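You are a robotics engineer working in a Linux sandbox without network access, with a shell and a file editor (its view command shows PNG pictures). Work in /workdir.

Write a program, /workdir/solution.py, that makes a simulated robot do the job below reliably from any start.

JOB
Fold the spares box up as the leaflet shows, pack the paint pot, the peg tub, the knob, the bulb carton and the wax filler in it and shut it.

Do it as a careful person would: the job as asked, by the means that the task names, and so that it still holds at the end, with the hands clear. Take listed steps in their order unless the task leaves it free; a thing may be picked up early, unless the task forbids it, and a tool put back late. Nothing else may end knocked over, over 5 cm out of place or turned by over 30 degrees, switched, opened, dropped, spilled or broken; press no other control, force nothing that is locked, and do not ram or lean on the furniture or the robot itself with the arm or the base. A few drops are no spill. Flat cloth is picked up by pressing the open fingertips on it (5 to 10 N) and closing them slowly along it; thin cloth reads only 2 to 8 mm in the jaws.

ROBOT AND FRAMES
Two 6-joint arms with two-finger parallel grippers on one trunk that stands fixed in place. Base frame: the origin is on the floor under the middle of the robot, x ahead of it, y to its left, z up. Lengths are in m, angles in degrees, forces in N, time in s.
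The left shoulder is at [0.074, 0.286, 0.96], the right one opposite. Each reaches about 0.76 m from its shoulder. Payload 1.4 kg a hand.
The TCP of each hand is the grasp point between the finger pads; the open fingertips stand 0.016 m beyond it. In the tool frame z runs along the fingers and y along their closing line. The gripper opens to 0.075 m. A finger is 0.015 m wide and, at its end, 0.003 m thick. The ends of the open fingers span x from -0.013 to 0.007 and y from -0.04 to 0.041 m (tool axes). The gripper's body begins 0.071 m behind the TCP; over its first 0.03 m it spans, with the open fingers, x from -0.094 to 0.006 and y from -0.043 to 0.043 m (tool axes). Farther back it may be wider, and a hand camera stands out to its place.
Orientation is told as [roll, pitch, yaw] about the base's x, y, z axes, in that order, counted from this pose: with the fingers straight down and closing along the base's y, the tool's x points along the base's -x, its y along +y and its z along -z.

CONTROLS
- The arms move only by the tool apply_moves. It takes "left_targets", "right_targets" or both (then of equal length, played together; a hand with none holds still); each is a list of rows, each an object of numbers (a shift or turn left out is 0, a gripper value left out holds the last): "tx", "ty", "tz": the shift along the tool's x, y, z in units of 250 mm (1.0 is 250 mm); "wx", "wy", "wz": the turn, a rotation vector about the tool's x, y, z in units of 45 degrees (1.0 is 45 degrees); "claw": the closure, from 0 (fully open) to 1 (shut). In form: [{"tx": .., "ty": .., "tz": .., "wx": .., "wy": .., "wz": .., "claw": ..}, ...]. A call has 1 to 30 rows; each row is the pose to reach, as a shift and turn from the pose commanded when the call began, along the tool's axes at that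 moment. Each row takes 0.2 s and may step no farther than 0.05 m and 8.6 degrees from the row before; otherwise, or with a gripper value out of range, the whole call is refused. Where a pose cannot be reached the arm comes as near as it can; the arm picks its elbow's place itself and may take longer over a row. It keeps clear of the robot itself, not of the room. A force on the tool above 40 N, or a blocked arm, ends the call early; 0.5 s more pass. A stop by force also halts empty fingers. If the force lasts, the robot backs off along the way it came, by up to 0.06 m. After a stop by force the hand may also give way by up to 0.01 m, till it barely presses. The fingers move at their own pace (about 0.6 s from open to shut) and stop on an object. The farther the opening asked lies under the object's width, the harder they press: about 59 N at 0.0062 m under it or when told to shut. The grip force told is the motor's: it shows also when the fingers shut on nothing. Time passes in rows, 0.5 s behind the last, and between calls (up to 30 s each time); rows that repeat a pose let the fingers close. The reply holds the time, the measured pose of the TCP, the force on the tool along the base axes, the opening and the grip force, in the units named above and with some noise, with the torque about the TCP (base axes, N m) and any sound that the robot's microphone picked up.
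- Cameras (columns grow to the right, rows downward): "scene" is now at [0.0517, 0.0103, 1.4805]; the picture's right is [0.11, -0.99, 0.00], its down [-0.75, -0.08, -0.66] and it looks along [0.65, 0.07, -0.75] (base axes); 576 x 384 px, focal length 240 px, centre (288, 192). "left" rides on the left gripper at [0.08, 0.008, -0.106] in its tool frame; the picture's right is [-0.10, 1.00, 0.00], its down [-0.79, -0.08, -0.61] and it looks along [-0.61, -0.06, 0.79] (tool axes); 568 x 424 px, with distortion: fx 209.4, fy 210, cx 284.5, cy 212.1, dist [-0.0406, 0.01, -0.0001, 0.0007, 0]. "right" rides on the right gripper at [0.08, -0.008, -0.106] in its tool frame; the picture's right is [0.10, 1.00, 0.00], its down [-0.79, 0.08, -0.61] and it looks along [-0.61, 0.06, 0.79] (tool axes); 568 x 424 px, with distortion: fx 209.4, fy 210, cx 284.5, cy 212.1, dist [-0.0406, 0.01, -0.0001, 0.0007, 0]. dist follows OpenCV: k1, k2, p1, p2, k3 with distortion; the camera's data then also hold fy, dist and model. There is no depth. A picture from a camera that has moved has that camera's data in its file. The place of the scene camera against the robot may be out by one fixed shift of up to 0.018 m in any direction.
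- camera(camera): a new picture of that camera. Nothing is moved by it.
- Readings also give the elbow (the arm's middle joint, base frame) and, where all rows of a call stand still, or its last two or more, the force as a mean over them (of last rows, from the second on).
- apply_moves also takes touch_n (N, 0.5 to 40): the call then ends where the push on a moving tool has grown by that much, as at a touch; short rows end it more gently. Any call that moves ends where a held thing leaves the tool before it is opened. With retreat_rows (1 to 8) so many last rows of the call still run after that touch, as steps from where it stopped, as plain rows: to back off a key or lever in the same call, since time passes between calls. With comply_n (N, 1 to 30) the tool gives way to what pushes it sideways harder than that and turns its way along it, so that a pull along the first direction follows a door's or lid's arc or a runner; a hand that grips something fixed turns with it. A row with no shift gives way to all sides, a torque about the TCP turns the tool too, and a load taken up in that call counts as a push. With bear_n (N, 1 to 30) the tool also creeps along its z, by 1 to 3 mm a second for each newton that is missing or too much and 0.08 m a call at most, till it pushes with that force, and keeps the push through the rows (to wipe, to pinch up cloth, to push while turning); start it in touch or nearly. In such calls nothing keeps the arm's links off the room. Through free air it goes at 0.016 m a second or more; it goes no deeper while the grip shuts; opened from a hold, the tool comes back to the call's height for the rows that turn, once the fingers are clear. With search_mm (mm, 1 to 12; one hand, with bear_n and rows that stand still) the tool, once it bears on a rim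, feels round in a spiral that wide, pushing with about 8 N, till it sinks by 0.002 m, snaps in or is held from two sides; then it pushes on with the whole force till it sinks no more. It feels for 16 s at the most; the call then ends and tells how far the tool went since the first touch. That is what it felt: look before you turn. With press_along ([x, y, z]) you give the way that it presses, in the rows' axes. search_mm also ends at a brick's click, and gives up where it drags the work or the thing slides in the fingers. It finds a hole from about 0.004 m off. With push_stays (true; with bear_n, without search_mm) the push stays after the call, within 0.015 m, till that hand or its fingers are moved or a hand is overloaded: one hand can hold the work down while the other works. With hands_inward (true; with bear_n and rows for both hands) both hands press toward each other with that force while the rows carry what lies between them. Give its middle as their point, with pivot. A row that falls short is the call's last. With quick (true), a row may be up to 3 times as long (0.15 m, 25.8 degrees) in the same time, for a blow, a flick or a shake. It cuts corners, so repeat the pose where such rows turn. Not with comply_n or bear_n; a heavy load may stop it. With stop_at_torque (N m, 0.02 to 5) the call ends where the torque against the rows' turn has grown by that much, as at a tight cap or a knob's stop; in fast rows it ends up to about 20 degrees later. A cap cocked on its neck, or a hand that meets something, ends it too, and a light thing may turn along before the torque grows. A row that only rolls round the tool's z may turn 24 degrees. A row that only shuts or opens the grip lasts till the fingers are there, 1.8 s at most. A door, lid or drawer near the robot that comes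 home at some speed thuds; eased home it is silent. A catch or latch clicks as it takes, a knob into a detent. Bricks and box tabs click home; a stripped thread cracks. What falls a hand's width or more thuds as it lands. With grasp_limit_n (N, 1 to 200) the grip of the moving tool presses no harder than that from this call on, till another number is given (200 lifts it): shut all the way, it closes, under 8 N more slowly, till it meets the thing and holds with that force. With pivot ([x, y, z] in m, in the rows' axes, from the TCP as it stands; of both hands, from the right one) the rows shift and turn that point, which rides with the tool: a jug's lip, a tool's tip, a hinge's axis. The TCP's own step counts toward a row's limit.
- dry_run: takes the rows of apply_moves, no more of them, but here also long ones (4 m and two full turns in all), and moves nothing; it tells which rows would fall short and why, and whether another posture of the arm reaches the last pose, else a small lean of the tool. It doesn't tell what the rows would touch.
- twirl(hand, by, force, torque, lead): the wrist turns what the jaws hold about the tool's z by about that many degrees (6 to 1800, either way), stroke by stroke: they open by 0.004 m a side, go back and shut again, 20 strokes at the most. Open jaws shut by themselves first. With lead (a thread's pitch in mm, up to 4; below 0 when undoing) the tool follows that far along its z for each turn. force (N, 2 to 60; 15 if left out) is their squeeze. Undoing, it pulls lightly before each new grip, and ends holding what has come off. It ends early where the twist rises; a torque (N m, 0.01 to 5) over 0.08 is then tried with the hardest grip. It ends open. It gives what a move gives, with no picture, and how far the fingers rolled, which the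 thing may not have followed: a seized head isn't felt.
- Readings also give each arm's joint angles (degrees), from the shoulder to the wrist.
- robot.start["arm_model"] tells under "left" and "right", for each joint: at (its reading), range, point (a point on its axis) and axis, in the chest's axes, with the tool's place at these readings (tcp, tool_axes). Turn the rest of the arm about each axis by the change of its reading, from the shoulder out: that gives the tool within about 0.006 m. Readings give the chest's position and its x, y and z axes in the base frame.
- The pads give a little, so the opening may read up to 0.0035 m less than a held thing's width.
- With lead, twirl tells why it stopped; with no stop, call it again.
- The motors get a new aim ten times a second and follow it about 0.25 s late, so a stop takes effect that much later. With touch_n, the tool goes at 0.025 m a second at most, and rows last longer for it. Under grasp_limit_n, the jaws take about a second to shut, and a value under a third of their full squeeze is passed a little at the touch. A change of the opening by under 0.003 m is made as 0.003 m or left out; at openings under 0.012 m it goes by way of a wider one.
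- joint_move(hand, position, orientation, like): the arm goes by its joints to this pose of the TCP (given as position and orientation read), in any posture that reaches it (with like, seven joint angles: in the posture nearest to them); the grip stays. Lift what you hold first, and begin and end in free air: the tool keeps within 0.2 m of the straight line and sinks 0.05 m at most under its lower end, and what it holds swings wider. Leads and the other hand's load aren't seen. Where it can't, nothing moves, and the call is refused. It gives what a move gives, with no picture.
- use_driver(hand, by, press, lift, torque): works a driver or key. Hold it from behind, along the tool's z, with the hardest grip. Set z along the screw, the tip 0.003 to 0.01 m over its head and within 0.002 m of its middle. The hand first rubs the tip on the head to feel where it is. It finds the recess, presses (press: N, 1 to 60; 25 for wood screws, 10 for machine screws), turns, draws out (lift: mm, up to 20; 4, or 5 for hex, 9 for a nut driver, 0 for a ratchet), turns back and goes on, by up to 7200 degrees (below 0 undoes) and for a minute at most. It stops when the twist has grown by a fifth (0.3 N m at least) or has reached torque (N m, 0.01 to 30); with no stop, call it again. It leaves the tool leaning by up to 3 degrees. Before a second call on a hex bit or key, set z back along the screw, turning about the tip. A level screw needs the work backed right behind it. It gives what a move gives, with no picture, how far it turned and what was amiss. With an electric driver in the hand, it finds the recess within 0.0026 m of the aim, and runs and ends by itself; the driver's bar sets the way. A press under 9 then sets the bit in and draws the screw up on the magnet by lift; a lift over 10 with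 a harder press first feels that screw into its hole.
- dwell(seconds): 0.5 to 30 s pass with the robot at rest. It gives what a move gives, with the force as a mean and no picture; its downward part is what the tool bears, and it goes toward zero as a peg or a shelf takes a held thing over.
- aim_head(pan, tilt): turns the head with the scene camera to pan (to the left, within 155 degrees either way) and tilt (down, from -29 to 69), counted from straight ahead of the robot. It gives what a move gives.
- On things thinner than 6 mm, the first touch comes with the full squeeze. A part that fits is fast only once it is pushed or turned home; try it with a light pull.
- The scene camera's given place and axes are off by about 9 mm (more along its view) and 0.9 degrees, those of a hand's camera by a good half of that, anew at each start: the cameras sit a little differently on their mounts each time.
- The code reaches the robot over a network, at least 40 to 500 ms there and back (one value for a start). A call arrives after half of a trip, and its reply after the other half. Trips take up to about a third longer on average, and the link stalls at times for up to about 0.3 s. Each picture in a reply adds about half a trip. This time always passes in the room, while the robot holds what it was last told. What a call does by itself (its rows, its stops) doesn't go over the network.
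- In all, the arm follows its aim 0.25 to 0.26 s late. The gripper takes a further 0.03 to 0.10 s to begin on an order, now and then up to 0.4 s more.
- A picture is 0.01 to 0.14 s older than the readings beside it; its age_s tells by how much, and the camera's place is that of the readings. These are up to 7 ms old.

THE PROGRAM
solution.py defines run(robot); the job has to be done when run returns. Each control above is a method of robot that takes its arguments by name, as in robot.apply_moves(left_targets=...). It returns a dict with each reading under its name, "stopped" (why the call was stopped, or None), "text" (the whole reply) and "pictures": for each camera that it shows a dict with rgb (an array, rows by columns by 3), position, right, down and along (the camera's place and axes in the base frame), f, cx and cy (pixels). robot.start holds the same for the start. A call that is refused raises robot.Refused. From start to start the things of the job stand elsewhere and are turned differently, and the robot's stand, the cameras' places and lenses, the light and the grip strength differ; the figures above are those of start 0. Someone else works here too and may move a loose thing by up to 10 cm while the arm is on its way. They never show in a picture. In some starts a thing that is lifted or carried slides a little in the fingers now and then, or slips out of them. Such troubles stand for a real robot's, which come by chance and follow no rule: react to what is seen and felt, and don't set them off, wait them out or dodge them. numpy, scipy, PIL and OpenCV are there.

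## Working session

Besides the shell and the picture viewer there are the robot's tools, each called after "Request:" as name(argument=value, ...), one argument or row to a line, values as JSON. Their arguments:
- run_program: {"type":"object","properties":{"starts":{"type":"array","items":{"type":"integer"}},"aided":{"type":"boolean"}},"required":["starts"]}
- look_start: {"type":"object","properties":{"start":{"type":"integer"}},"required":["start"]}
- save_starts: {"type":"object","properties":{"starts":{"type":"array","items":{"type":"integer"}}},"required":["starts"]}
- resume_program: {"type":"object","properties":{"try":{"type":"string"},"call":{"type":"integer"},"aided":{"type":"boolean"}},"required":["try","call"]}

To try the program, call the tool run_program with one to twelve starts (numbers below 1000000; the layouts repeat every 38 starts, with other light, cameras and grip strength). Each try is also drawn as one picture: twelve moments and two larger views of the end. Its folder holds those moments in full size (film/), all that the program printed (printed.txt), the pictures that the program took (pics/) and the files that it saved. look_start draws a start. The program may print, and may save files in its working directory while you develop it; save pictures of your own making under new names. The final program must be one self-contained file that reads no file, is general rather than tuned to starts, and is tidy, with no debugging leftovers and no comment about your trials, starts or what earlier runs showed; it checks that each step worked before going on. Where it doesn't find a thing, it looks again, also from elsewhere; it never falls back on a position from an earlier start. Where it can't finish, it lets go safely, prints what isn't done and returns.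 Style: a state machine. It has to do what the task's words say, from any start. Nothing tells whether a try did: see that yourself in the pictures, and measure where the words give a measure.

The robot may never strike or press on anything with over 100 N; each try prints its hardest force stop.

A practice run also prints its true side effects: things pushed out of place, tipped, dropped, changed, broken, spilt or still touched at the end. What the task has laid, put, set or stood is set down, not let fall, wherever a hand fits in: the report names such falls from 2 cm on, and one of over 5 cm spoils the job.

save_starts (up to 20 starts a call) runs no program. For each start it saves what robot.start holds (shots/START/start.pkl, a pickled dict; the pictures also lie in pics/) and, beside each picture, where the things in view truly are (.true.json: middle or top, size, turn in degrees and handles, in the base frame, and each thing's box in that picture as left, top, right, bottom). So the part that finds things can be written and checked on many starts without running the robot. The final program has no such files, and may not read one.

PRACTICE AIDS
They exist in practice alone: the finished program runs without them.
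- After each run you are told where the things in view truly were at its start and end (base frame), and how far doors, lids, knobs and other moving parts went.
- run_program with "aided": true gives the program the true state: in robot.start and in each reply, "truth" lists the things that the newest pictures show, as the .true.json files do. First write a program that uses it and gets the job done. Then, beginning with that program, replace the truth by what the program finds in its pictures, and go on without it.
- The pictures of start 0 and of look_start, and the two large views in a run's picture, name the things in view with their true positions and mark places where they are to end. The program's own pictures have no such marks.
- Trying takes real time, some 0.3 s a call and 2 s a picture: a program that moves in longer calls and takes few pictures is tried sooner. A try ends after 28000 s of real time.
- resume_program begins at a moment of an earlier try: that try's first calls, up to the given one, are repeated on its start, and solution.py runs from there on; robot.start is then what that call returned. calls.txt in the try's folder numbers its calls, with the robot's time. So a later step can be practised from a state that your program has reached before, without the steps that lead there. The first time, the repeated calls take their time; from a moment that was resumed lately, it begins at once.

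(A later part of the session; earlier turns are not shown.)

```bash
cd /workdir; cat src/7_performer.py; cat src/3b_spares.py; cat src/2_box.py
```

```text
# ---------------------------------------------------------------------------------------------
# Carrying the steps out
# ---------------------------------------------------------------------------------------------

class Performer:
    """Carries steps out with the rig, and keeps track of the box."""

    def __init__(self, rig, planner, box):
        self.rig, self.planner, self.box = rig, planner, box

    def angle(self, name):
        return self.box.angles[name]

    def expect(self, angles):
        self.box = self.box.changed(angles)

    def move(self, side, poses, gap=None, step=0.02):
        self.rig.move(side, self.box.pose @ np.array(poses), gap, step)

    def travel(self, side, pose, gap=None, load=NO_LOAD):
        """Take a hand through free air to a pose in the work frame."""
        rig, goal = self.rig, self.rig.arms[side].nearest_joints(pose)
        route = self.planner.route(side, rig.joints(side), goal, rig.joints(-side), self.box, load)
        rig.swing(side, route, gap)

    def reach(self, side, pose, gap):
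        self.travel(side, self.box.pose @ pose, gap)

    def leave(self, side):
        if norm(vector_from(inv(self.rig.pose(side)) @ parked_pose(side))) > 0.06:
            self.travel(side, parked_pose(side), FULL_GAP)

    def higher_first(self):
        return sorted(SIDE_NAME, key=lambda side: -self.rig.pose(side)[2, 3])

    def withdraw(self):
        """Ease off, let go, draw back and park. A hand that is stopped tries again later."""
        rig = self.rig
        for side in SIDE_NAME:
            with contextlib.suppress(Setback):
                rig.move(side, [rig.pose(side)])
        for side in SIDE_NAME:
            if rig.grips(side):
                with contextlib.suppress(Setback):
                    rig.jaws(side, rig.gap(side) + 0.022)
        for back, aside in ((0.04, 0), (0, 0), (0, 0.04)):
            for side in self.higher_first():
                clear = shift(y=aside * side) @ backed(rig.pose(side), back)
                if rig.pose(side)[2, 3] < (0.15 if back else 0.06):
                    with contextlib.suppress(Setback):
                        rig.move(side, [clear, raised(clear, 0.06)], step=0.012)
        for side in self.higher_first() * 2:
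            with contextlib.suppress(Setback):
                self.leave(side)

    def tip(self, side):
        return (inv(self.box.pose) @ self.rig.pose(side))[:3, 3]

    def arrived(self, side, pose, within):
        if norm(self.tip(side) - pose[:3, 3]) > within:
            raise Setback(f'the {SIDE_NAME[side]} hand has slipped off the card')

    def pressed_down(self, side, pose, within):
        if self.tip(side)[2] > pose[2, 3] + within:
            raise Setback('the lid does not go down')

    def table_offset(self, side, pose):
        """Press lightly on the table, and tell how much higher than in this pose the hand stays."""
        self.press(side, raised(pose, -0.003), 2)
        return np.clip(self.tip(side)[2] - pose[2, 3], -0.002, 0.008)

    def wait(self, seconds):
        self.rig.wait(seconds)

    def jaws(self, side, gap, force=200):
        return self.rig.jaws(side, gap, force)

    def heard(self, sound):
        """Whether there was such a sound since the hands last came clear."""
        return sound in self.rig.sounds

    def grip(self, side, reads):
        gap = self.rig.jaws(side, 0.0)
        if not reads[0] < gap < reads[1]:
            raise Setback(f'the jaws read {gap * 1000:.0f} mm where they should hold the card')

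    def aims(self, side, poses, forces):
        """Where to aim a hand for it to push with these forces at these poses of the box frame."""
        forces = np.array(forces) @ self.box.pose[:3, :3].T
        return list(map(self.rig.arms[side].pushing, self.box.pose @ np.array(poses), forces))

    def push(self, side, poses, forces, step=0.01):
        self.rig.move(side, self.aims(side, poses, forces), step=step)

    def press(self, side, pose, force):
        self.push(side, [pose], [-force * Z], 0.005)

    def follower(self, side):
        """The box gives with the hand that holds or backs it. Returns a function to note this."""
        rest, held = self.box.pose, self.rig.pose(side)

        def follow():
            now = self.rig.pose(side)
            turned = np.degrees(vector_from(now @ inv(held))[5]) * self.rig.grips(side)
            self.box = self.box.changed(
                pose=shift(*(now - held)[:2, 3]) @ turn(Z, turned, held[:3, 3]) @ rest)
        return follow

    def lever(self, side, path, stride, most):
        """Follow a path against a crease, with no more than so many newtons. The arms are soft:
        the hand is led on from where it has got to."""
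        path = np.array(path)
        points = path[:, :3, 3]
        lengths = np.r_[0, np.cumsum(norm(np.diff(points, axis=0), axis=1))]
        tangents = unit(np.gradient(points, axis=0))
        follow, force, last = self.follower(-side), 0.0, -stride
        while True:
            follow()
            at = norm(points - self.tip(side), axis=1).argmin()
            if lengths[-1] - lengths[at] < (stride if force > most else stride / 4):
                return
            if force > most:
                raise Setback('the card does not give way')
            gain, last = (lengths[at] - last) / stride, max(last, lengths[at])
            force = max(0.0, force + np.interp(gain, (0.2, 0.9, 2), (1, 0, -1.5)))
            ahead = min(np.searchsorted(lengths, lengths[at] + stride), len(path) - 1)
            self.push(side, [path[ahead]], [force * tangents[(at + ahead) // 2]], 0.015)

    def steer(self, side, path, most):
        """Bring the fingertips down a path, against springy card, by aiming beyond each pose: by
        so much at the most, or more towards the lid. Where the card lands on a wall and holds them
        up, they go back and come down again a little farther towards the lid."""
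        follow, lead, at, farther = self.follower(-side), np.zeros(3), 0, 0.0
        while at < len(path):
            pose = shift(farther) @ path[at]
            for _ in range(4):
                self.move(side, [shift(*lead) @ pose], step=0.008)
                follow()
                miss = pose[:3, 3] - self.tip(side)
                lead = np.clip(lead + 0.8 * miss, -most, [0.03 + farther, most, most])
                if norm(miss) < 0.002:
                    break
            if miss[2] < -0.005 and farther < 0.012:
                at, farther, lead[2] = max(at - 2, 0), farther + 0.005, 0.0
            else:
                at += 1

    def skim(self, side, path):
        """Move just over the table, where a rubbing fingertip would dig in and jam. The height is
        put right after each short step. Returns how much higher than the path the hand is aimed."""
        rise = 0.0
        for pose in path:
            self.move(side, [raised(pose, rise)])
            rise = np.clip(rise + 0.8 * (pose[2, 3] - self.tip(side)[2]), -0.004, 0.01)
        return rise

    def sink(self, side, pose):
        """Lower the hand against friction, no harder than it takes to get to the pose."""
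        for force in range(0, 12, 2):
            self.press(side, pose, force)
            if self.tip(side)[2] < pose[2, 3] + 0.001:
                break
        self.move(side, [pose])

    def pinch(self, side, gap):
        """Squeeze and ease off, over and over, till the jaws come this close. Tells if they did."""
        for _ in range(12):
            if self.jaws(side, 0.0) < gap and self.rig.grip_force(side) > 42:
                return True
            self.jaws(side, self.rig.gap(side) + 0.004)
        return False

    def look(self, side):
        """Find the box again as this hand sees it, just before the hand goes for it."""
        pictures = [self.rig.picture(side), self.rig.picture()]
        sighting = Sighting(self.box, pictures, (OWN_CAMERA, OTHER_CAMERA), 0.35)
        moved = distance_between(place_of(sighting.box.pose), place_of(self.box.pose))
        if moved > 0.03 or sighting.share < (0.4 if moved < 0.008 else 0.55):
            raise Setback('the box is not where it was')
        self.box = sighting.box

    def inspect(self, doubtful=None):
        """Find the box and how far its creases are folded, and park the hands. Returns pictures."""
        order = self.higher_first()
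        for views in (watching_pose, facing_pose):
            pictures = []
            for side in order:
                self.travel(side, views(side), FULL_GAP)
            for side in order:
                pictures.append(self.rig.picture(side))
                self.leave(side)
            pictures.insert(0, self.rig.picture())
            sighting = find_box(self.box, pictures, doubtful)
            if sighting.share > 0.62:
                self.box, self.rig.sounds = sighting.box, ''
                self.planner.room.update(pictures[0], self.box)
                for picture, pose in zip(pictures, sighting.poses):
                    picture.pose = pose
                return pictures
        raise Setback('the box is not to be seen')

    def slide(self, path):
        """Slide the box along a path of places, as far as the hands can without a new hold."""
        holds, reads, path = self.planner.slide_holds(self.box, path)
        for side, hold in holds.items():
            if reads:
                take(self, side, hold, 0.04, reads)
            else:
                self.reach(side, off_edge(side, hold, 0.05), FULL_GAP)
                self.look(side)
        path += (place_of(self.box.pose) - path[0]) * np.linspace(1, 0, len(path))[:, None]
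        shifts = inv(self.box.pose) @ placed(*path.T)
        if reads:
            self.move(side, shifts @ hold, step=0.015)
            self.box = self.box.changed(pose=placed(*path[-1]))
            let_go(self, side, hold)
        else:
            self.slide_blank(holds, shifts)

    def slide_blank(self, holds, shifts):
        """Carry the flat blank over the table between the pads of both hands, each aimed ahead by
        what it lags. A fingertip that digs in is aimed higher, and one that floats lower."""
        for side, hold in holds.items():
            meet_edge(self, side, hold, [0.5])
        levels = {side: self.tip(side)[2] for side in holds}
        leads = {side: np.zeros(3) for side in holds}
        for pose in self.box.pose @ np.array([*shifts, shifts[-1]]):
            self.box = self.box.changed(pose=pose)
            self.rig.move_together({
                side: self.aims(side, [shift(*leads[side]) @ hold], [[0, -4 * side, -1.5]])
                for side, hold in holds.items()}, step=0.012)
            misses = {side: hold[:3, 3] - self.tip(side) for side, hold in holds.items()}
            if misses[LEFT][1] - misses[RIGHT][1] > 0.015:  # a finger has ridden up on the card
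                break
            sideways = (misses[LEFT][1] + misses[RIGHT][1]) / 2
            for side, lead in leads.items():
                digs, floats = self.rig.upward_force(side) - 5, self.tip(side)[2] - levels[side]
                rise = min(0.001 * digs, 0.006) if digs > 0 else -np.clip(floats - 0.001, 0, 0.003)
                lead[:] = np.clip(lead + [0.5 * misses[side][0], 0.5 * sideways, rise], -0.03, 0.03)
        self.rig.move_together({
            side: self.box.pose @ [off_edge(side, hold, height) for height in (0.004, 0.06)]
            for side, hold in holds.items()}, step=0.01)


# ---------------------------------------------------------------------------------------------
# The spares
# ---------------------------------------------------------------------------------------------

SEEN_SHARE = 0.45  # so much of a spare's top has to show its colour
FAINT_SHARE = 0.15  # or so much, where it has just been seen: close by, glare pales it


class Spare:
    """A spare's shape, the grip that it stands, its place in the box and its colour.

    Its frame is the middle of its underside, with x along its length. Each border (a, b, c, d)
    of its colour asks for a * redness + b * warmth + c * light > d, all counted from the card's.
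    """

    def __init__(self, squeeze, slot, borders, rings=None, size=None):
        self.squeeze, self.slot, self.borders, self.round = squeeze, slot, borders, bool(rings)
        if rings:
            self.hull = np.array([(radius * cos, radius * sin, height) for radius, height in rings
                                  for cos, sin in map(cos_sin, range(0, 360, 30))])
        else:
            self.hull = size * grid((-0.5, 0, 0.5), (-0.5, 0.5), (0, 1))
        self.length, self.width, self.height = np.ptp(self.hull, axis=0)
        self.gap = min(FULL_GAP, self.width + 0.038)

    def clearance(self, pose, middles, radii):
        """How far balls (..., balls, 3) are from the spare at this pose."""
        local = carry(inv(pose), middles)
        corner = self.round * self.width / 2
        beside = abs(local[..., :2]) - [self.length / 2 - corner, self.width / 2 - corner]
        beside = np.maximum(norm(np.maximum(beside, 0), axis=-1) - corner, 0)
        return (np.hypot(beside, np.maximum(local[..., 2] - self.height, 0)) - radii).min(-1)

    def coloured(self, picture):
        """For each pixel, from 0 to 1, whether it has the spare's colour."""
        warm, light, red = (image - of_card for image, of_card in zip(
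            (picture.warmth, picture.light, picture.redness), picture.colours))
        inside = np.min([(a * red + b * warm + c * light - d) / np.hypot(a, b)
                         for a, b, c, d in self.borders], 0)
        lit = np.clip((light + 1.8) / 0.6, 0.3, 1)
        return (np.clip(0.5 + inside / 0.04, 0, 1) * lit * ~picture.fingers).astype(np.float32)

    def evidence(self, picture, pose):
        """For each pixel: 1 if it has the spare's colour, -1 if one from round about the spare."""
        own = self.coloured(picture)
        outward = np.sign(self.hull) * [1, 1, 0]
        inner, outer = (picture.silhouette(carry(pose, self.hull + grown * outward))
                        for grown in (0.012, 0.035))
        bins = tuple(np.int32(np.clip(image / 0.015 + 50, 0, 149))
                     for image in (picture.redness, picture.warmth))
        around = outer & ~inner & ~picture.fingers & (own < 0.2)
        counts = np.zeros((150, 150), np.float32)
        np.add.at(counts, (bins[0][around], bins[1][around]), 1 / max(around.sum(), 1))
        usual = np.clip(cv2.GaussianBlur(counts, (0, 0), 1.3)[bins] / 0.0015, 0, 1)
        return ((own + (1 - own) * (0.5 - 1.5 * usual)) * ~picture.fingers).astype(np.float32)

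    def search(self, pictures, floors, weights):
        """The likeliest pose, given maps of what it may stand on and of where to expect it."""
        chart = 0
        for picture in pictures:
            pixels = picture.project(MAP_POINTS + (floors + 0.75 * self.height)[..., None] * Z)
            chart = chart + sample(self.coloured(picture), pixels) * picture.shows(pixels)
        chart = cv2.GaussianBlur(chart, (0, 0), 2) - 0.8 * cv2.GaussianBlur(chart, (0, 0), 7)
        best = (chart * weights).argmax()
        return shift(*MAP_POINTS.reshape(-1, 3)[best, :2], floors.flat[best])

    def fit(self, pictures, pose):
        """The pose that suits the pictures, and how much of the spare's top has its colour there.
        The top counts twice, as labels are lower down. It takes two pictures to tell the height."""
        def totals(images):
            return [np.pad(np.cumsum(image[1:-1], 1, dtype=np.float32), ((1, 1), (0, 0)))
                    for image in images]

        def pose_at(place):
            return raised(placed(*place[:3]), pose[2, 3] + rise * np.tanh(place[3]))

        def shares(row_sums, place, hull):
            points = carry(pose_at(place), hull)
            return np.array([picture.sum_over(sums, points)
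                             for picture, sums in zip(pictures, row_sums)]) / areas

        def misfit(place):
            both = shares(evidence, place, self.hull) + shares(evidence, place, top)
            return 0.1 * place[3] ** 2 - np.average(both, weights=np.sqrt(areas))

        top = np.maximum(self.hull, [-1, -1, 0.65 * self.height])
        rise = 0.035 * (len(pictures) > 1)
        whole = totals(np.ones(picture.light.shape) for picture in pictures)
        place, areas = np.r_[place_of(pose), 0.0], 1.0
        areas = np.maximum(shares(whole, place, top), 1)
        for _ in range(2):
            evidence = totals(self.evidence(picture, pose_at(place)) for picture in pictures)
            start = min((place + [0, 0, yaw, 0] for yaw in range(0, 180, 15)), key=misfit)
            simplex = start + np.vstack([np.zeros(4), np.diag([0.005, 0.005, 10, 0.2])])
            place = minimize(misfit, start, method='Nelder-Mead',
                             options=dict(initial_simplex=simplex, xatol=0.3, fatol=3e-4)).x
        own = totals(self.coloured(picture) for picture in pictures)
        return pose_at(place), shares(own, place, top).max()

    def hold(self, pitch, lean):
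        """A hand's pose on the spare, its open fingertips just clear of what that stands on."""
        pose = leaning(LEFT, lean, pitch) @ shift(0.003, 0, 0.01)
        corners = grid((0.007, -0.01), (self.gap / 2, -self.gap / 2), [0])
        return raised(pose, 0.2 * self.height + 0.001 - carry(pose, corners)[:, 2].min())


SPARES = {
    'paint pot': Spare(25, (0.043, 0.055), [(0, -1, 0, 0.38), (-1, 0, 0, 0.2)],
                       rings=[(0.018, 0), (0.018, 0.036)]),
    'peg tub': Spare(20, (0.015, -0.006),
                     [(1, 0.15, 0.25, 0.06), (-0.25, 1, 0.2, -0.18), (1, -0.25, 0, 0)],
                     rings=[(0.021, 0), (0.021, 0.027)]),
    'knob': Spare(25, (0.048, -0.06), [(-2.5, 1, 0, 0.12), (0, 1, 0.3, -0.05), (1, 0, 0, -0.2)],
                  rings=[(0.008, 0), (0.015, 0.017), (0.015, 0.022), (0.008, 0.028)]),
    'bulb carton': Spare(10, (-0.016, 0.055), [(-1, -0.2, 0, 0.25), (0.3, 1, 0, -0.36)],
                         size=(0.052, 0.034, 0.032)),
    'wax filler': Spare(12, (-0.011, -0.06),
                        [(1, -1, 0, 0.22), (1, 0, 0.1, -0.03), (0.25, -1, -0.2, 0.18)],
                        size=(0.068, 0.022, 0.02))}


# ---------------------------------------------------------------------------------------------
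# The box: flat panels on creases
# ---------------------------------------------------------------------------------------------

CARD = 0.0028
SIDE_Y, EAR_X, WALL_X, LID_X, FLAP_X, WING_Y = 0.1065, 0.0731, 0.0766, 0.1237, 0.267, 0.1018
EDGE_Y = 0.1537
LID_UP, LID_DOWN = 25, 160  # degrees from which the lid counts as raised, and its flap as in
SIDE_NAME = {LEFT: 'left', RIGHT: 'right'}
SIDES = ('left side', 'right side')


def both_halves(half):
    return half + [(x, -y) for x, y in reversed(half)]


def blank_panels():
    """Rows of name, parent, a point on the crease, the crease's axis and the flat outline."""
    rows = [
        ('floor', None, (0, 0), Z, both_halves([(-WALL_X, SIDE_Y), (WALL_X, SIDE_Y)])),
        ('front wall', 'floor', (-WALL_X, 0), Y, both_halves([(-0.1236, 0.107), (-WALL_X, 0.107)])),
        ('wall top', 'front wall', (-0.1236, 0), Y,
         both_halves([(-0.1304, 0.1035), (-0.1236, 0.1035)])),
        ('inner wall', 'wall top', (-0.1304, 0), Y,
         both_halves([(-0.1765, 0.101), (-0.1304, 0.1035)])),
        ('back wall', 'floor', (WALL_X, 0), -Y, both_halves([(WALL_X, 0.107), (LID_X, 0.107)])),
        ('lid', 'back wall', (LID_X, 0), -Y, both_halves([(LID_X, WING_Y), (FLAP_X, WING_Y)])),
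        ('lid flap', 'lid', (FLAP_X, 0), -Y, both_halves([(FLAP_X, 0.0965), (0.3056, 0.087)]))]
    for side, name in SIDE_NAME.items():
        for part, parent, (x, y), axis, outline in (
                ('side', 'floor', (0, SIDE_Y), side * X,
                 [(-EAR_X, SIDE_Y), (-EAR_X, EDGE_Y), (EAR_X, EDGE_Y), (EAR_X, SIDE_Y)]),
                ('front ear', f'{name} side', (-EAR_X, 0), Y,
                 [(-0.134, 0.11), (-0.134, 0.142), (-0.1144, 0.1518), (-EAR_X, 0.1518),
                  (-EAR_X, 0.11)]),
                ('back ear', f'{name} side', (EAR_X, 0), -Y,
                 [(EAR_X, 0.11), (EAR_X, 0.1518), (0.1076, 0.1518), (0.126, 0.142), (0.126, 0.11)]),
                ('lid wing', 'lid', (0, WING_Y), side * X,
                 [(0.1283, WING_Y), (0.1326, 0.115), (0.144, 0.126), (0.171, 0.141),
                  (0.244, 0.141), (0.2594, WING_Y)])):
            outline = [(u, side * v) for u, v in outline][::side]
            rows.append((f'{name} {part}', parent, (x, side * y), axis, outline))
    return rows


class Blank:
    """The cut of the blank, with points along the panels' edges for matching to pictures."""

    def __init__(self):
        self.names, parents, points, axes, outlines = zip(*blank_panels())
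        self.parents = [None if name is None else self.names.index(name) for name in parents]
        self.pivots = np.array([(x, y, CARD / 2) for x, y in points])
        self.axes = np.array(axes)
        self.carried_by = np.eye(len(self.names), dtype=bool)
        self.borders = np.tile([0.0, 0.0, -1.0], (len(self.names), 6, 1))
        self.corners, edges = [], []
        for panel, outline in enumerate(outlines):
            if panel:
                self.carried_by[panel] |= self.carried_by[self.parents[panel]]
            corners = np.array([(x, y, CARD / 2) for x, y in outline])
            self.corners.append(corners)
            for k, (start, end) in enumerate(zip(corners, np.roll(corners, -1, 0))):
                outward = np.cross(Z, unit(end - start))
                self.borders[panel, k] = [*outward[:2], -outward @ start]
                count = int(norm(end - start) / 0.006)
                edges += [(panel, start + (end - start) * (i + 0.5) / count, outward)
                          for i in range(count)]
        self.edge_panels, self.edge_points, self.edge_outward = map(np.array, zip(*edges))

    def beyond(self, flat):
        """How far points (panels, points, 3), each in its panel's frame, are outside of it."""
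        lines = self.borders
        return (flat[..., :2] @ np.swapaxes(lines[..., :2], 1, 2) + lines[:, None, :, 2]).max(-1)


BLANK = Blank()
TRAY = {'front wall': 90, 'wall top': 79, 'inner wall': 100.5, 'left side': 89, 'right side': 89,
        'left front ear': 90, 'right front ear': 90}  # as they lock when the tabs click home
SPRUNG = TRAY | {'front wall': 50, 'wall top': 44, 'inner wall': 55, 'left side': 79,
                 'right side': 79}  # and as they stand when the tabs have come out again
TUCKED = {'lid flap': 88, 'left lid wing': 88, 'right lid wing': 88, 'left back ear': 90,
          'right back ear': 90}
SHUT = TUCKED | {'back wall': 88, 'lid': 93}


class Box:
    """Where the box lies and how far each crease is folded."""

    def __init__(self, pose, angles=None):
        self.pose = pose
        self.angles = dict.fromkeys(BLANK.names, 0.0) | (angles or {})

    def changed(self, angles=None, pose=None):
        return Box(self.pose if pose is None else pose, self.angles | (angles or {}))

    def raised_lid(self):
        """The lid's angle from where it lay flat: 180 when it is shut."""
        return self.angles['back wall'] + self.angles['lid']

    def raised_front(self):
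        """The same for the far end of the front wall's flap."""
        return sum(self.angles[name] for name in ('front wall', 'wall top', 'inner wall'))

    def is_locked(self, name):
        """Whether a crease is held by other panels, and mostly hidden by them."""
        if name in TRAY:
            return abs(self.angles['inner wall'] - TRAY['inner wall']) < 0.1
        return name in TUCKED and self.raised_lid() > LID_DOWN

    def frames(self):
        """For each panel, the pose that takes it from the flat blank to where it is."""
        frames = [self.pose]
        for panel, name in list(enumerate(BLANK.names))[1:]:
            fold = turn(BLANK.axes[panel], self.angles[name], BLANK.pivots[panel])
            frames.append(frames[BLANK.parents[panel]] @ fold)
        return np.array(frames)

    def frame(self, name):
        return self.frames()[BLANK.names.index(name)]

    def edges(self):
        """Points on the panels' edges, the way out of the panel there, and its normal."""
        frames = self.frames()[BLANK.edge_panels]
        points = carry(frames, BLANK.edge_points[:, None])[:, 0]
        outward = np.einsum('nij,nj->ni', frames[:, :3, :3], BLANK.edge_outward)
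        return points, outward, frames[:, :3, 2]

    def clearance(self, middles, radii):
        """How far balls (..., balls, 3) are from the card."""
        flat = carry(inv(self.frames()), middles.reshape(-1, 3))
        apart = np.hypot(np.maximum(BLANK.beyond(flat), 0), flat[..., 2] - CARD / 2).min(0)
        return (apart.reshape(middles.shape[:-1]) - radii - CARD / 2).min(-1)

    def beside(self, points):
        """How far points of the box frame are from all that the box covers, seen from above."""
        outline = carry(inv(self.pose), self.edges()[0])
        return np.maximum(outline.min(0) - points, points - outline.max(0))[..., :2].max(-1)

    def first_hit(self, eye, points):
        """The panel that each ray from the eye through a point meets first (-1: none), and
        how far along the way to that point."""
        to_flat = inv(self.frames())
        origin = carry(to_flat, eye[None])
        rays = carry(to_flat, points) - origin
        along = (CARD / 2 - origin[..., 2]) / (rays[..., 2] + 1e-12)
        inside = BLANK.beyond(origin + rays * along[..., None]) < CARD / 2
        along = np.where(inside & (along > 0), along, np.inf)
        nearest = along.min(0)
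        return np.where(np.isfinite(nearest), along.argmin(0), -1), nearest


def in_box(box, points):
    return (abs(carry(inv(box.pose), points)[..., :2]) < [WALL_X, SIDE_Y]).all(-1)
```

```bash
cd /workdir; diff -ru src_106 src; cat src/8_packer.py; cat tmp/s1.py tmp/s3.py
```

```text
diff -ru src_106/2_box.py src/2_box.py
--- src_106/2_box.py	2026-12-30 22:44:35.032867554 +0000
+++ src/2_box.py	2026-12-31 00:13:10.663185836 +0000
@@ -5,6 +5,7 @@
 CARD = 0.0028
 SIDE_Y, EAR_X, WALL_X, LID_X, FLAP_X, WING_Y = 0.1065, 0.0731, 0.0766, 0.1237, 0.267, 0.1018
 EDGE_Y = 0.1537
+LID_UP, LID_DOWN = 25, 160  # degrees from which the lid counts as raised, and its flap as in
 SIDE_NAME = {LEFT: 'left', RIGHT: 'right'}
 SIDES = ('left side', 'right side')
 
@@ -75,6 +76,8 @@
 BLANK = Blank()
 TRAY = {'front wall': 90, 'wall top': 79, 'inner wall': 100.5, 'left side': 89, 'right side': 89,
         'left front ear': 90, 'right front ear': 90}  # as they lock when the tabs click home
+SPRUNG = TRAY | {'front wall': 50, 'wall top': 44, 'inner wall': 55, 'left side': 79,
+                 'right side': 79}  # and as they stand when the tabs have come out again
 TUCKED = {'lid flap': 88, 'left lid wing': 88, 'right lid wing': 88, 'left back ear': 90,
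           'right back ear': 90}
 SHUT = TUCKED | {'back wall': 88, 'lid': 93}
@@ -102,7 +105,7 @@
         """Whether a crease is held by other panels, and mostly hidden by them."""
         if name in TRAY:
             return abs(self.angles['inner wall'] - TRAY['inner wall']) < 0.1
-        return name in TUCKED and self.raised_lid() > 160
+        return name in TUCKED and self.raised_lid() > LID_DOWN
 
     def frames(self):
         """For each panel, the pose that takes it from the flat blank to where it is."""
diff -ru src_106/3_vision.py src/3_vision.py
--- src_106/3_vision.py	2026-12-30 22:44:35.032887934 +0000
+++ src/3_vision.py	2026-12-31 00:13:10.663675686 +0000
@@ -302,6 +302,10 @@
         far = norm(MAP_POINTS - guess.pose[:3, 3], axis=-1) > 0.45
         moved = search_box(scene, guess, far, span(yaw - 60, yaw + 60, 4))
         sighting = max(sighting, Sighting(moved, pictures), key=lambda sighting: sighting.merit)
+    if guess.is_locked('inner wall') and sighting.share < 0.72:
+        sprung = find_box(sighting.box.changed(SPRUNG), pictures)
+        if sprung.merit > sighting.merit + 110 and sprung.box.raised_front() < 200:
+            return sprung
     for chain in CHAINS:
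         if not guess.is_locked(chain[0]) and (doubtful in chain or sighting.belies(chain)):
             sighting = sighting.rescanned(chain)
diff -ru src_106/5_plan.py src/5_plan.py
--- src_106/5_plan.py	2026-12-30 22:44:35.032930844 +0000
+++ src/5_plan.py	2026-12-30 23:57:07.625324598 +0000
@@ -5,7 +5,6 @@
 AMPLE, ENOUGH, SCANT = 0.028, 0.012, 0.002  # room to spare
 PLACES = grid(span(0.27, 0.55, 0.02), span(-0.16, 0.28, 0.02), span(-48, 104, 4))  # x, y, yaw
 NEARBY = grid(span(-0.02, 0.02, 0.005), span(-0.02, 0.02, 0.005), span(-8, 8, 2))
-LID_UP = 25  # degrees from which the lid counts as raised
 BESIDE_LID = 0.045  # how far a spare has to be from under it for a hand to get there
 NO_LOAD = np.zeros((0, 4))  # a load is given as balls in the hand frame
 
@@ -97,7 +96,7 @@
     def _pass(self, *arguments, **options):
         """What happens without a change of pose needs no rehearsal."""
 
-    look = wait = arrived = _pass
+    look = wait = arrived = pressed_down = _pass
     sink = press
 
 
@@ -160,15 +159,19 @@
 
     def box_room(self, box, poses, passing=False):
         """How much room the box has, folded as it is, at each of these poses. In passing, card
-        that lies flat may go under the beam."""
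+        that lies flat may go under the beam. A shut box may lie anywhere."""
+        if box.raised_lid() > LID_DOWN and not passing:
+            return np.full(len(poses), AMPLE)
         points = carry(poses, box.changed(pose=np.eye(4)).edges()[0][::4])
         floor = carry(poses, BLANK.corners[0])
         on_table = np.minimum(Room.read(self.room.on_table, points).min(-1) + 0.075,
                               Room.read(self.room.on_table, floor).min(-1) + 0.015)
         from_beam = points[..., 0] - BEAM_FRONT
         from_beam = np.where(passing & (points[..., 2] < 0.008), 0.022 + from_beam / 8, from_beam)
+        to_board = Room.read(self.room.to_board, points)  # low card would shove the board along
+        from_board = np.max([to_board, to_board / 2, 3 * (points[..., 2] - 0.025)], 0)
         beside = np.minimum(self.room.clearance(points, np.zeros(points.shape[-2])),
-                            from_beam.min(-1))
+                            np.minimum(from_beam, from_board).min(-1))
         for spare in self.room.spares.values() if box.raised_lid() > LID_UP else ():
             in_the_open = box.beside((inv(poses) @ spare)[..., :3, 3]) - BESIDE_LID
             beside = np.minimum(beside, in_the_open)
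diff -ru src_106/6_folds.py src/6_folds.py
--- src_106/6_folds.py	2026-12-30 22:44:35.032951114 +0000
+++ src/6_folds.py	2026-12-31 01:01:50.142310329 +0000
@@ -223,7 +223,8 @@
 
 
 def fold_ear(do, side, end, pitch, helper_pitch):
-    """Twist an ear in while the other hand holds the opposite wall. The jaws start askew to it."""
+    """Twist an ear in while the other hand holds the opposite wall. The jaws start askew to it.
+    Its own wall is leant out for that, unless this would prise the locked front wall open."""
     name, wall = f'{SIDE_NAME[side]} {end} ear', f'{SIDE_NAME[side]} side'
     way = -1 if end == 'front' else 1
 
@@ -234,18 +235,18 @@
                 @ turn(X, -90 * side) @ turn(Z, 90 - 90 * way) @ leaning(side, 0, pitch))
 
     take_side_wall(do, -side, helper_pitch)
-    first = do.angle(name)
+    first, upright = do.angle(name), 87 if do.box.is_locked(wall) else 76
     jaws = max(45, first)
     do.reach(side, backed(grip(do.angle(wall), first, jaws), 0.05), 0.07)
     do.look(side)
     do.move(side, [grip(do.angle(wall), first, jaws)])
-    do.move(side, [grip(77, first + (jaws - first) / 3, jaws)], 0.0)
+    do.move(side, [grip(upright + 1, first + (jaws - first) / 3, jaws)], 0.0)
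     do.grip(side, ONE_CARD)
-    do.move(side, [grip(76, angle, angle) for angle in span(jaws, 140)])
+    do.move(side, [grip(upright, angle, angle) for angle in span(jaws, 140)])
     do.wait(SET_TIME)
-    do.move(side, [grip(76, angle, angle) for angle in span(140, 85)])
+    do.move(side, [grip(upright, angle, angle) for angle in span(140, 85)])
     do.expect({name: 80})
-    let_go(do, side, grip(76, 85, 85))
+    let_go(do, side, grip(upright, 85, 85))
     let_go(do, -side, standing_wall_grip(do, -side, helper_pitch))
 
 
@@ -431,7 +432,7 @@
     do.look(-side)
     do.move(-side, [shift(-0.01) @ stop, stop], step=0.01)
     rod = push_lid(do, side, pitch, 153)
-    do.expect({'back wall': 89, 'lid': 64})
+    do.expect({'back wall': 89, 'lid': max(64, do.angle('lid'))})
     tuck_flap(do, side, lean, stop, rod(153, 0.04))
 
 
@@ -467,6 +468,7 @@
         do.move(side, [raised(pose, 0.025), raised(pose, 0.003)], step=0.01)
         do.press(side, pose, force)
         do.wait(SET_TIME)
+        do.pressed_down(side, pose, 0.01)
         do.move(side, [pose, raised(pose, 0.025)], step=0.01)
     do.expect(SHUT)
     do.move(side, [raised(rim, 0.07)])
diff -ru src_106/7_performer.py src/7_performer.py
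--- src_106/7_performer.py	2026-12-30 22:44:35.032991494 +0000
+++ src/7_performer.py	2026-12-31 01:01:50.136389904 +0000
@@ -60,6 +60,10 @@
         if norm(self.tip(side) - pose[:3, 3]) > within:
             raise Setback(f'the {SIDE_NAME[side]} hand has slipped off the card')
 
+    def pressed_down(self, side, pose, within):
+        if self.tip(side)[2] > pose[2, 3] + within:
+            raise Setback('the lid does not go down')
+
     def table_offset(self, side, pose):
         """Press lightly on the table, and tell how much higher than in this pose the hand stays."""
         self.press(side, raised(pose, -0.003), 2)
@@ -123,17 +127,23 @@
             self.push(side, [path[ahead]], [force * tangents[(at + ahead) // 2]], 0.015)
 
     def steer(self, side, path, most):
-        """Bring the fingertips to each pose in turn, against springy card, by aiming beyond it:
-        by so much at the most, or more towards the lid."""
-        follow, lead = self.follower(-side), np.zeros(3)
-        for pose in path:
+        """Bring the fingertips down a path, against springy card, by aiming beyond each pose: by
+        so much at the most, or more towards the lid. Where the card lands on a wall and holds them
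+        up, they go back and come down again a little farther towards the lid."""
+        follow, lead, at, farther = self.follower(-side), np.zeros(3), 0, 0.0
+        while at < len(path):
+            pose = shift(farther) @ path[at]
             for _ in range(4):
                 self.move(side, [shift(*lead) @ pose], step=0.008)
                 follow()
                 miss = pose[:3, 3] - self.tip(side)
-                lead = np.clip(lead + 0.8 * miss, -most, [0.03, most, most])
+                lead = np.clip(lead + 0.8 * miss, -most, [0.03 + farther, most, most])
                 if norm(miss) < 0.002:
                     break
+            if miss[2] < -0.005 and farther < 0.012:
+                at, farther, lead[2] = max(at - 2, 0), farther + 0.005, 0.0
+            else:
+                at += 1
 
     def skim(self, side, path):
         """Move just over the table, where a rubbing fingertip would dig in and jam. The height is
diff -ru src_106/9_job.py src/9_job.py
--- src_106/9_job.py	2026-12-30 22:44:35.033009454 +0000
+++ src/9_job.py	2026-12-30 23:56:11.010374464 +0000
@@ -52,12 +52,13 @@
                        dict(side=(LEFT, RIGHT), pitch=(20, 30), lean=(0, 20), along=(0.04,)))},
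     {'packing': Task(None, None, reach_into_box,
                      dict(side=(RIGHT, LEFT), pitch=(10, 25), heading=(0, 45)))},
-    {'shutting': Task('lid', (-90, 160), shut_lid,
+    {'shutting': Task('lid', (-90, LID_DOWN), shut_lid,
                       dict(side=(LEFT, RIGHT), pitch=(25, 35, 15), lean=(10, 20, 0)))},
-    {'pressing': Task('lid', (160, 174), press_lid,
+    {'pressing': Task('lid', None, press_lid,
                       dict(side=(LEFT, RIGHT), pitch=(0, 8, 20), lean=(10, 25)))}]
 TASKS = {name: task for step in LEAFLET for name, task in step.items()}
 LAST_STEPS = LEAFLET[-4:]  # all that can still be done once the lid has left the table
+LOOKS_SHUT = np.inf, 174, 174, 168  # the lid's least angle, by how often it was felt to be down
 MOST_TRIES, MOST_SETBACKS = 9, 40
 
 
@@ -65,8 +66,8 @@
     def __init__(self, robot):
         self.rig = Rig(robot)
         self.room = self.planner = self.do = self.packer = None
-        self.due = self.task = self.style = self.just_folded = None
-        self.tries, self.made = collections.Counter(), set()
+        self.due = self.task = self.style = self.just_folded = self.failed = None
+        self.tries, self.felt_down = collections.Counter(), 0
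 
     def run(self, state):
         while state:
@@ -157,8 +158,10 @@
             return len(self.packer.packed) < len(SPARES) or bool(in_the_way(self.packer.packed))
         if name == 'inner wall':
             return not box.is_locked(name)
-        if name == 'pressing' and name not in self.made:  # the last millimetres do not show
-            return box.raised_lid() >= task.due[0]
+        if name == 'shutting' and self.failed == 'pressing':  # the flap has lodged on the wall
+            return box.raised_lid() < LOOKS_SHUT[1]
+        if name == 'pressing':  # the last millimetres are felt better than they are seen
+            return LID_DOWN <= box.raised_lid() < LOOKS_SHUT[min(self.felt_down, 3)]
         if name.endswith('front ear') and box.raised_front() > 25:
             return False
         angle = box.raised_lid() if task.crease == 'lid' else box.angles[task.crease]
@@ -184,7 +187,7 @@
             slides = Slides(self.planner, self.do.box)
             best, place, _, task = self.best_task(partial(self.planner.best_place, slides=slides))
             count = self.tries[task, 'slide']
-            worthwhile = 0.002 + 0.0005 * count if room < SCANT < best else 0.004 + 0.002 * count
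+            worthwhile = 0.002 + 0.001 * count if room < SCANT < best else 0.004 + 0.002 * count
             if best - room > worthwhile and count < 2 * MOST_TRIES:
                 self.tries[task, 'slide'] += 1
                 print(f'Sliding the box for: {task}.')
@@ -203,7 +206,7 @@
         self.just_folded = TASKS[self.task].crease
         self.planner.tried[TASKS[self.task].step, *self.style.values()] += 1
         TASKS[self.task].step(self.do, **self.style)
-        self.made.add(self.task)
+        self.failed, self.felt_down = None, self.felt_down + 1 if self.task == 'pressing' else 0
         return self.inspect
 
     def pack(self):
@@ -248,6 +251,7 @@
             return self.survey
         if self.task == 'inner wall' and self.do.heard('click'):
             self.do.expect(TRAY)
+        self.failed = self.task
         self.do.withdraw()
         return self.inspect
 
IN_REACH = (MAP_POINTS[..., 0] > BEAM_FRONT) & (
    norm(abs(MAP_POINTS) - Arm(LEFT).foot * [1, 1, 0], axis=-1) < 0.74)


class Packer:
    """Keeps track of the spares, and moves them."""

    def __init__(self, do):
        self.do, self.rig, self.room = do, do.rig, do.planner.room
        self.packed = {}  # their poses in the box frame
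        self.last_known = dict.fromkeys(SPARES, MAP_POINTS[self.room.board].mean(0))

    def where(self, name):
        if name in self.packed:
            return self.do.box.pose @ self.packed[name]
        return self.room.spares[name]

    def missing(self):
        return [name for name in SPARES if name not in self.packed | self.room.spares]

    def forget(self, name, last_known):
        self.packed.pop(name, None)
        self.room.spares.pop(name, None)
        self.last_known[name] = last_known

    def note(self, name, pose):
        self.forget(name, pose[:3, 3])
        if in_box(self.do.box, pose[None, :3, 3])[0]:
            self.packed[name] = inv(self.do.box.pose) @ pose
        else:
            self.room.spares[name] = pose

    def in_sight(self, picture, point):
        pixel, eye = picture.project(point[None]), picture.pose[:3, 3]
        return ((point - eye) @ picture.pose[:3, 2] > 0.03 and picture.shows(pixel)[0]
                and not sample(np.float32(picture.fingers), pixel).any()
                and self.do.box.first_hit(eye, point[None])[1][0] > 1)

    def find(self, name, pictures, within=2.0, least=SEEN_SHARE):
        """Look for a spare, first of all where it was. Tells whether it was seen."""
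        spare, room = SPARES[name], self.room
        last = self.last_known[name] if name in self.missing() else self.where(name)[:3, 3]
        away = norm((MAP_POINTS - last)[..., :2], axis=-1)
        likely = (room.on_table > 0) & (room.to_tall > 0.02) | (room.to_board < 0.02)
        likely &= (away < within) & IN_REACH
        weights = likely / (1 + (away / 0.15) ** 2)
        floors = np.where(in_box(self.do.box, MAP_POINTS), CARD, room.board * BOARD_HEIGHT)
        pose = spare.search(pictures, floors, weights)
        top = pose[:3, 3] + spare.height * Z
        pictures = [picture for picture in pictures if self.in_sight(picture, top)]
        if not pictures:
            return False
        pose, share = spare.fit(pictures, pose)
        seen = share > least and Room.read(IN_REACH, pose[:3, 3])
        if seen:
            self.note(name, pose)
        return seen

    def take_stock(self, pictures):
        """See where each spare is now. One counts as packed only while it is seen in the box."""
        for name in SPARES:
            seen = self.find(name, pictures, 0.14) or self.find(name, pictures)
            if name in self.packed and not seen:
                self.forget(name, self.where(name)[:3, 3])

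    def search_views(self):
        """Hands and their poses from which to see the table, the nearest to the missing first."""
        views = []
        for (side, arm), bearing in itertools.product(self.rig.arms.items(), range(-20, 61, 20)):
            for out, pitch in ((0.33, 0), (0.5, 30)):
                ahead = shift(arm.foot[0] + out, arm.foot[1], 0.2) @ leaning(side, pitch=pitch)
                view = turn(Z, -side * bearing, arm.foot) @ ahead
                if self.do.planner.arm_room(side, view, parked_pose(-side)) > ENOUGH:
                    views.append((side, view))
        last = self.last_known[self.missing()[0]]
        return sorted(views, key=lambda view: norm(view[1][:3, 3] - last))

    def look_closely(self, name, side, grasp):
        """See a spare from beside and from above the grasp. Tells whether it was seen."""
        above = raised(backed(grasp, 0.02), 0.065)
        aside = raised(above, 0.03) @ shift(y=np.array([0.09, -0.09, 0.05, -0.05]))
        room = self.do.planner.arm_room(side, aside, parked_pose(-side))
        balls = hand_balls(FULL_GAP)
        room = np.minimum(room, self.do.box.clearance(carry(aside, balls[:, :3]), balls[:, 3]))
        pictures = []
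        for view in (aside[np.minimum(room, ENOUGH).argmax()], above):
            self.do.travel(side, view, FULL_GAP)
            pictures.append(self.rig.picture(side))
        planned = self.where(name)
        seen = self.find(name, pictures[1:], 0.14)
        if seen and norm((self.where(name) - planned)[:2, 3]) > 0.04:
            return True
        return self.find(name, pictures, 0.03 if seen else 0.012, FAINT_SHARE)

    def holds(self, side, spare):
        return 0.55 * spare.width < self.rig.gap(side) < spare.width + 0.006

    def set_down(self, side, spare, pose):
        """Lower a spare till it stands, let go and rise."""
        rig = self.rig
        rig.move(side, [raised(pose, 0.015)], step=0.012)
        for depth in span(0, 0.028, 0.004):
            rig.move(side, [raised(pose, -depth)], step=0.005)
            height = rig.pose(side)[2, 3] - pose[2, 3]
            if height > 0.005 - depth:
                break
        rig.move(side, [raised(pose, height - 0.002)])
        rig.jaws(side, rig.gap(side) + 0.014, spare.squeeze)
        rig.move(side, [raised(pose, OVER_WALL)], step=0.015)

    def transfer(self, name, plan):
        """Move a spare as planned, unless a close look shows that it stands otherwise. Tells
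        whether it was moved."""
        rig, spare, side, planned = self.rig, SPARES[name], plan.side, self.where(name)
        if not self.look_closely(name, side, planned @ turn(Z, plan.heading) @ plan.hold):
            self.forget(name, planned[:3, 3])
            return False
        seen = self.where(name)
        turned = wrap(place_of(seen)[2] - place_of(planned)[2], 180) * (not spare.round)
        stowed = name in self.packed and name not in in_the_way(self.packed)
        if stowed or norm((seen - planned)[:2, 3]) > 0.025 or abs(turned) > 20:
            return False
        heading = place_of(planned)[2] + turned + plan.heading
        grasp = shift(*seen[:3, 3]) @ turn(Z, heading) @ plan.hold
        lifted = raised(grasp, OVER_WALL - seen[2, 3])
        rig.move(side, [raised(grasp, 0.045)], spare.gap)
        rig.move(side, [grasp, grasp], step=0.01)
        rig.jaws(side, 0.0, spare.squeeze)
        if not self.holds(side, spare):
            raise Setback(f'the jaws missed the {name}')
        goal, box = plan.goal, self.do.box
        load = np.c_[carry(inv(plan.hold), spare.hull[::2]), np.zeros(len(spare.hull[::2]))]
        self.forget(name, seen[:3, 3])
        try:
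            rig.move(side, [lifted], step=0.012)
            self.do.travel(side, raised(goal @ plan.hold, OVER_WALL), load=load)
            if in_box(box, goal[None, :3, 3])[0]:
                self.do.look(side)
                goal = self.do.box.pose @ inv(box.pose) @ goal
            self.set_down(side, spare, goal @ plan.hold)
            self.note(name, goal)
        except Setback:
            self.forget(name, rig.pose(side)[:3, 3])
            rig.wait(1)
            if self.holds(side, spare) and rig.grip_force(side) > 3:
                here = rig.pose(side)
                rig.move(side, [raised(here, max(0, lifted[2, 3] - here[2, 3]))])
                self.do.travel(side, lifted, load=load)
                self.set_down(side, spare, grasp)
                self.note(name, seen)
            raise
        return True


exec(open('/workdir/dev/bench.py').read())
L=[l for l in LOOKS('09[0-9]*')+LOOKS('10[0-5]*') if l['before'][1]['back wall']+l['before'][1]['lid']>158]
for l in L:
    if l['kind']=='inspect': continue
    t=l['true']; b=Box(*l['before']); a=Box(*l['after'])
    print(l['name'],l['kind'],'true %.0f+%.0f=%.0f'%(t.angles['back wall'],t.angles['lid'],t.raised_lid()),'before %.0f after %.0f'%(b.raised_lid(),a.raised_lid()),errs(a,l,99))
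exec(open('/workdir/dev/bench.py').read())
import zlib
def board(d):
    ns=sorted(int(f.split('_')[-1][:-4]) for f in glob.glob(d+'/state_*.pkl')); return {n:pickle.loads(zlib.decompress(open(d+'/state_%03d.pkl'%n,'rb').read()))['room']['to_board'] for n in ns[-1:]}[ns[-1]]
def ALL(pat):
    for d in sorted(glob.glob('/workdir/runs/'+pat)):
        if not os.path.exists(d+'/looks.pkl'): continue
        n=len(open(d+'/piclist.txt').readlines())
        F=[f for f in sorted(glob.glob(d+'/pics/*.png'),key=lambda f:int(os.path.basename(f).split('_')[0])) if '/000_' not in f][-n:]
        B=board(d)
        for l in pickle.load(open(d+'/looks.pkl','rb')):
            l['name']='%s#%d'%(d.split('/')[-1].replace('start','s'),l['pics'][-1]['call']); l['board']=B
            for p in l['pics']: p['file']=F[p['index']]
            yield l
if __name__=='__main__':
  for pat in ('097*','100*','104*'):
    for l in ALL(pat):
        b=Box(*l['before'])
        if b.raised_lid()<158: continue
        P=pics(l); out=[]
        for m in (None,0.01,0.02):
            for p in P: p.to_board=l['board'] if m else None
            BOARD_MARGIN=m
            s=find_box(b,P,'lid') if l['kind']=='inspect' else Sighting(b,P,(OWN_CAMERA,OTHER_CAMERA),0.35)
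            out.append('%.0f+%.0f=%.0f sh %.2f'%(s.box.angles['back wall'],s.box.angles['lid'],s.box.raised_lid(),s.share))
        A=l['truth'][1]
        print(l['name'],l['kind'],' | '.join(out),'true %.0f'%(A.get('back wall',0)+A.get('lid',0)),flush=True)
```

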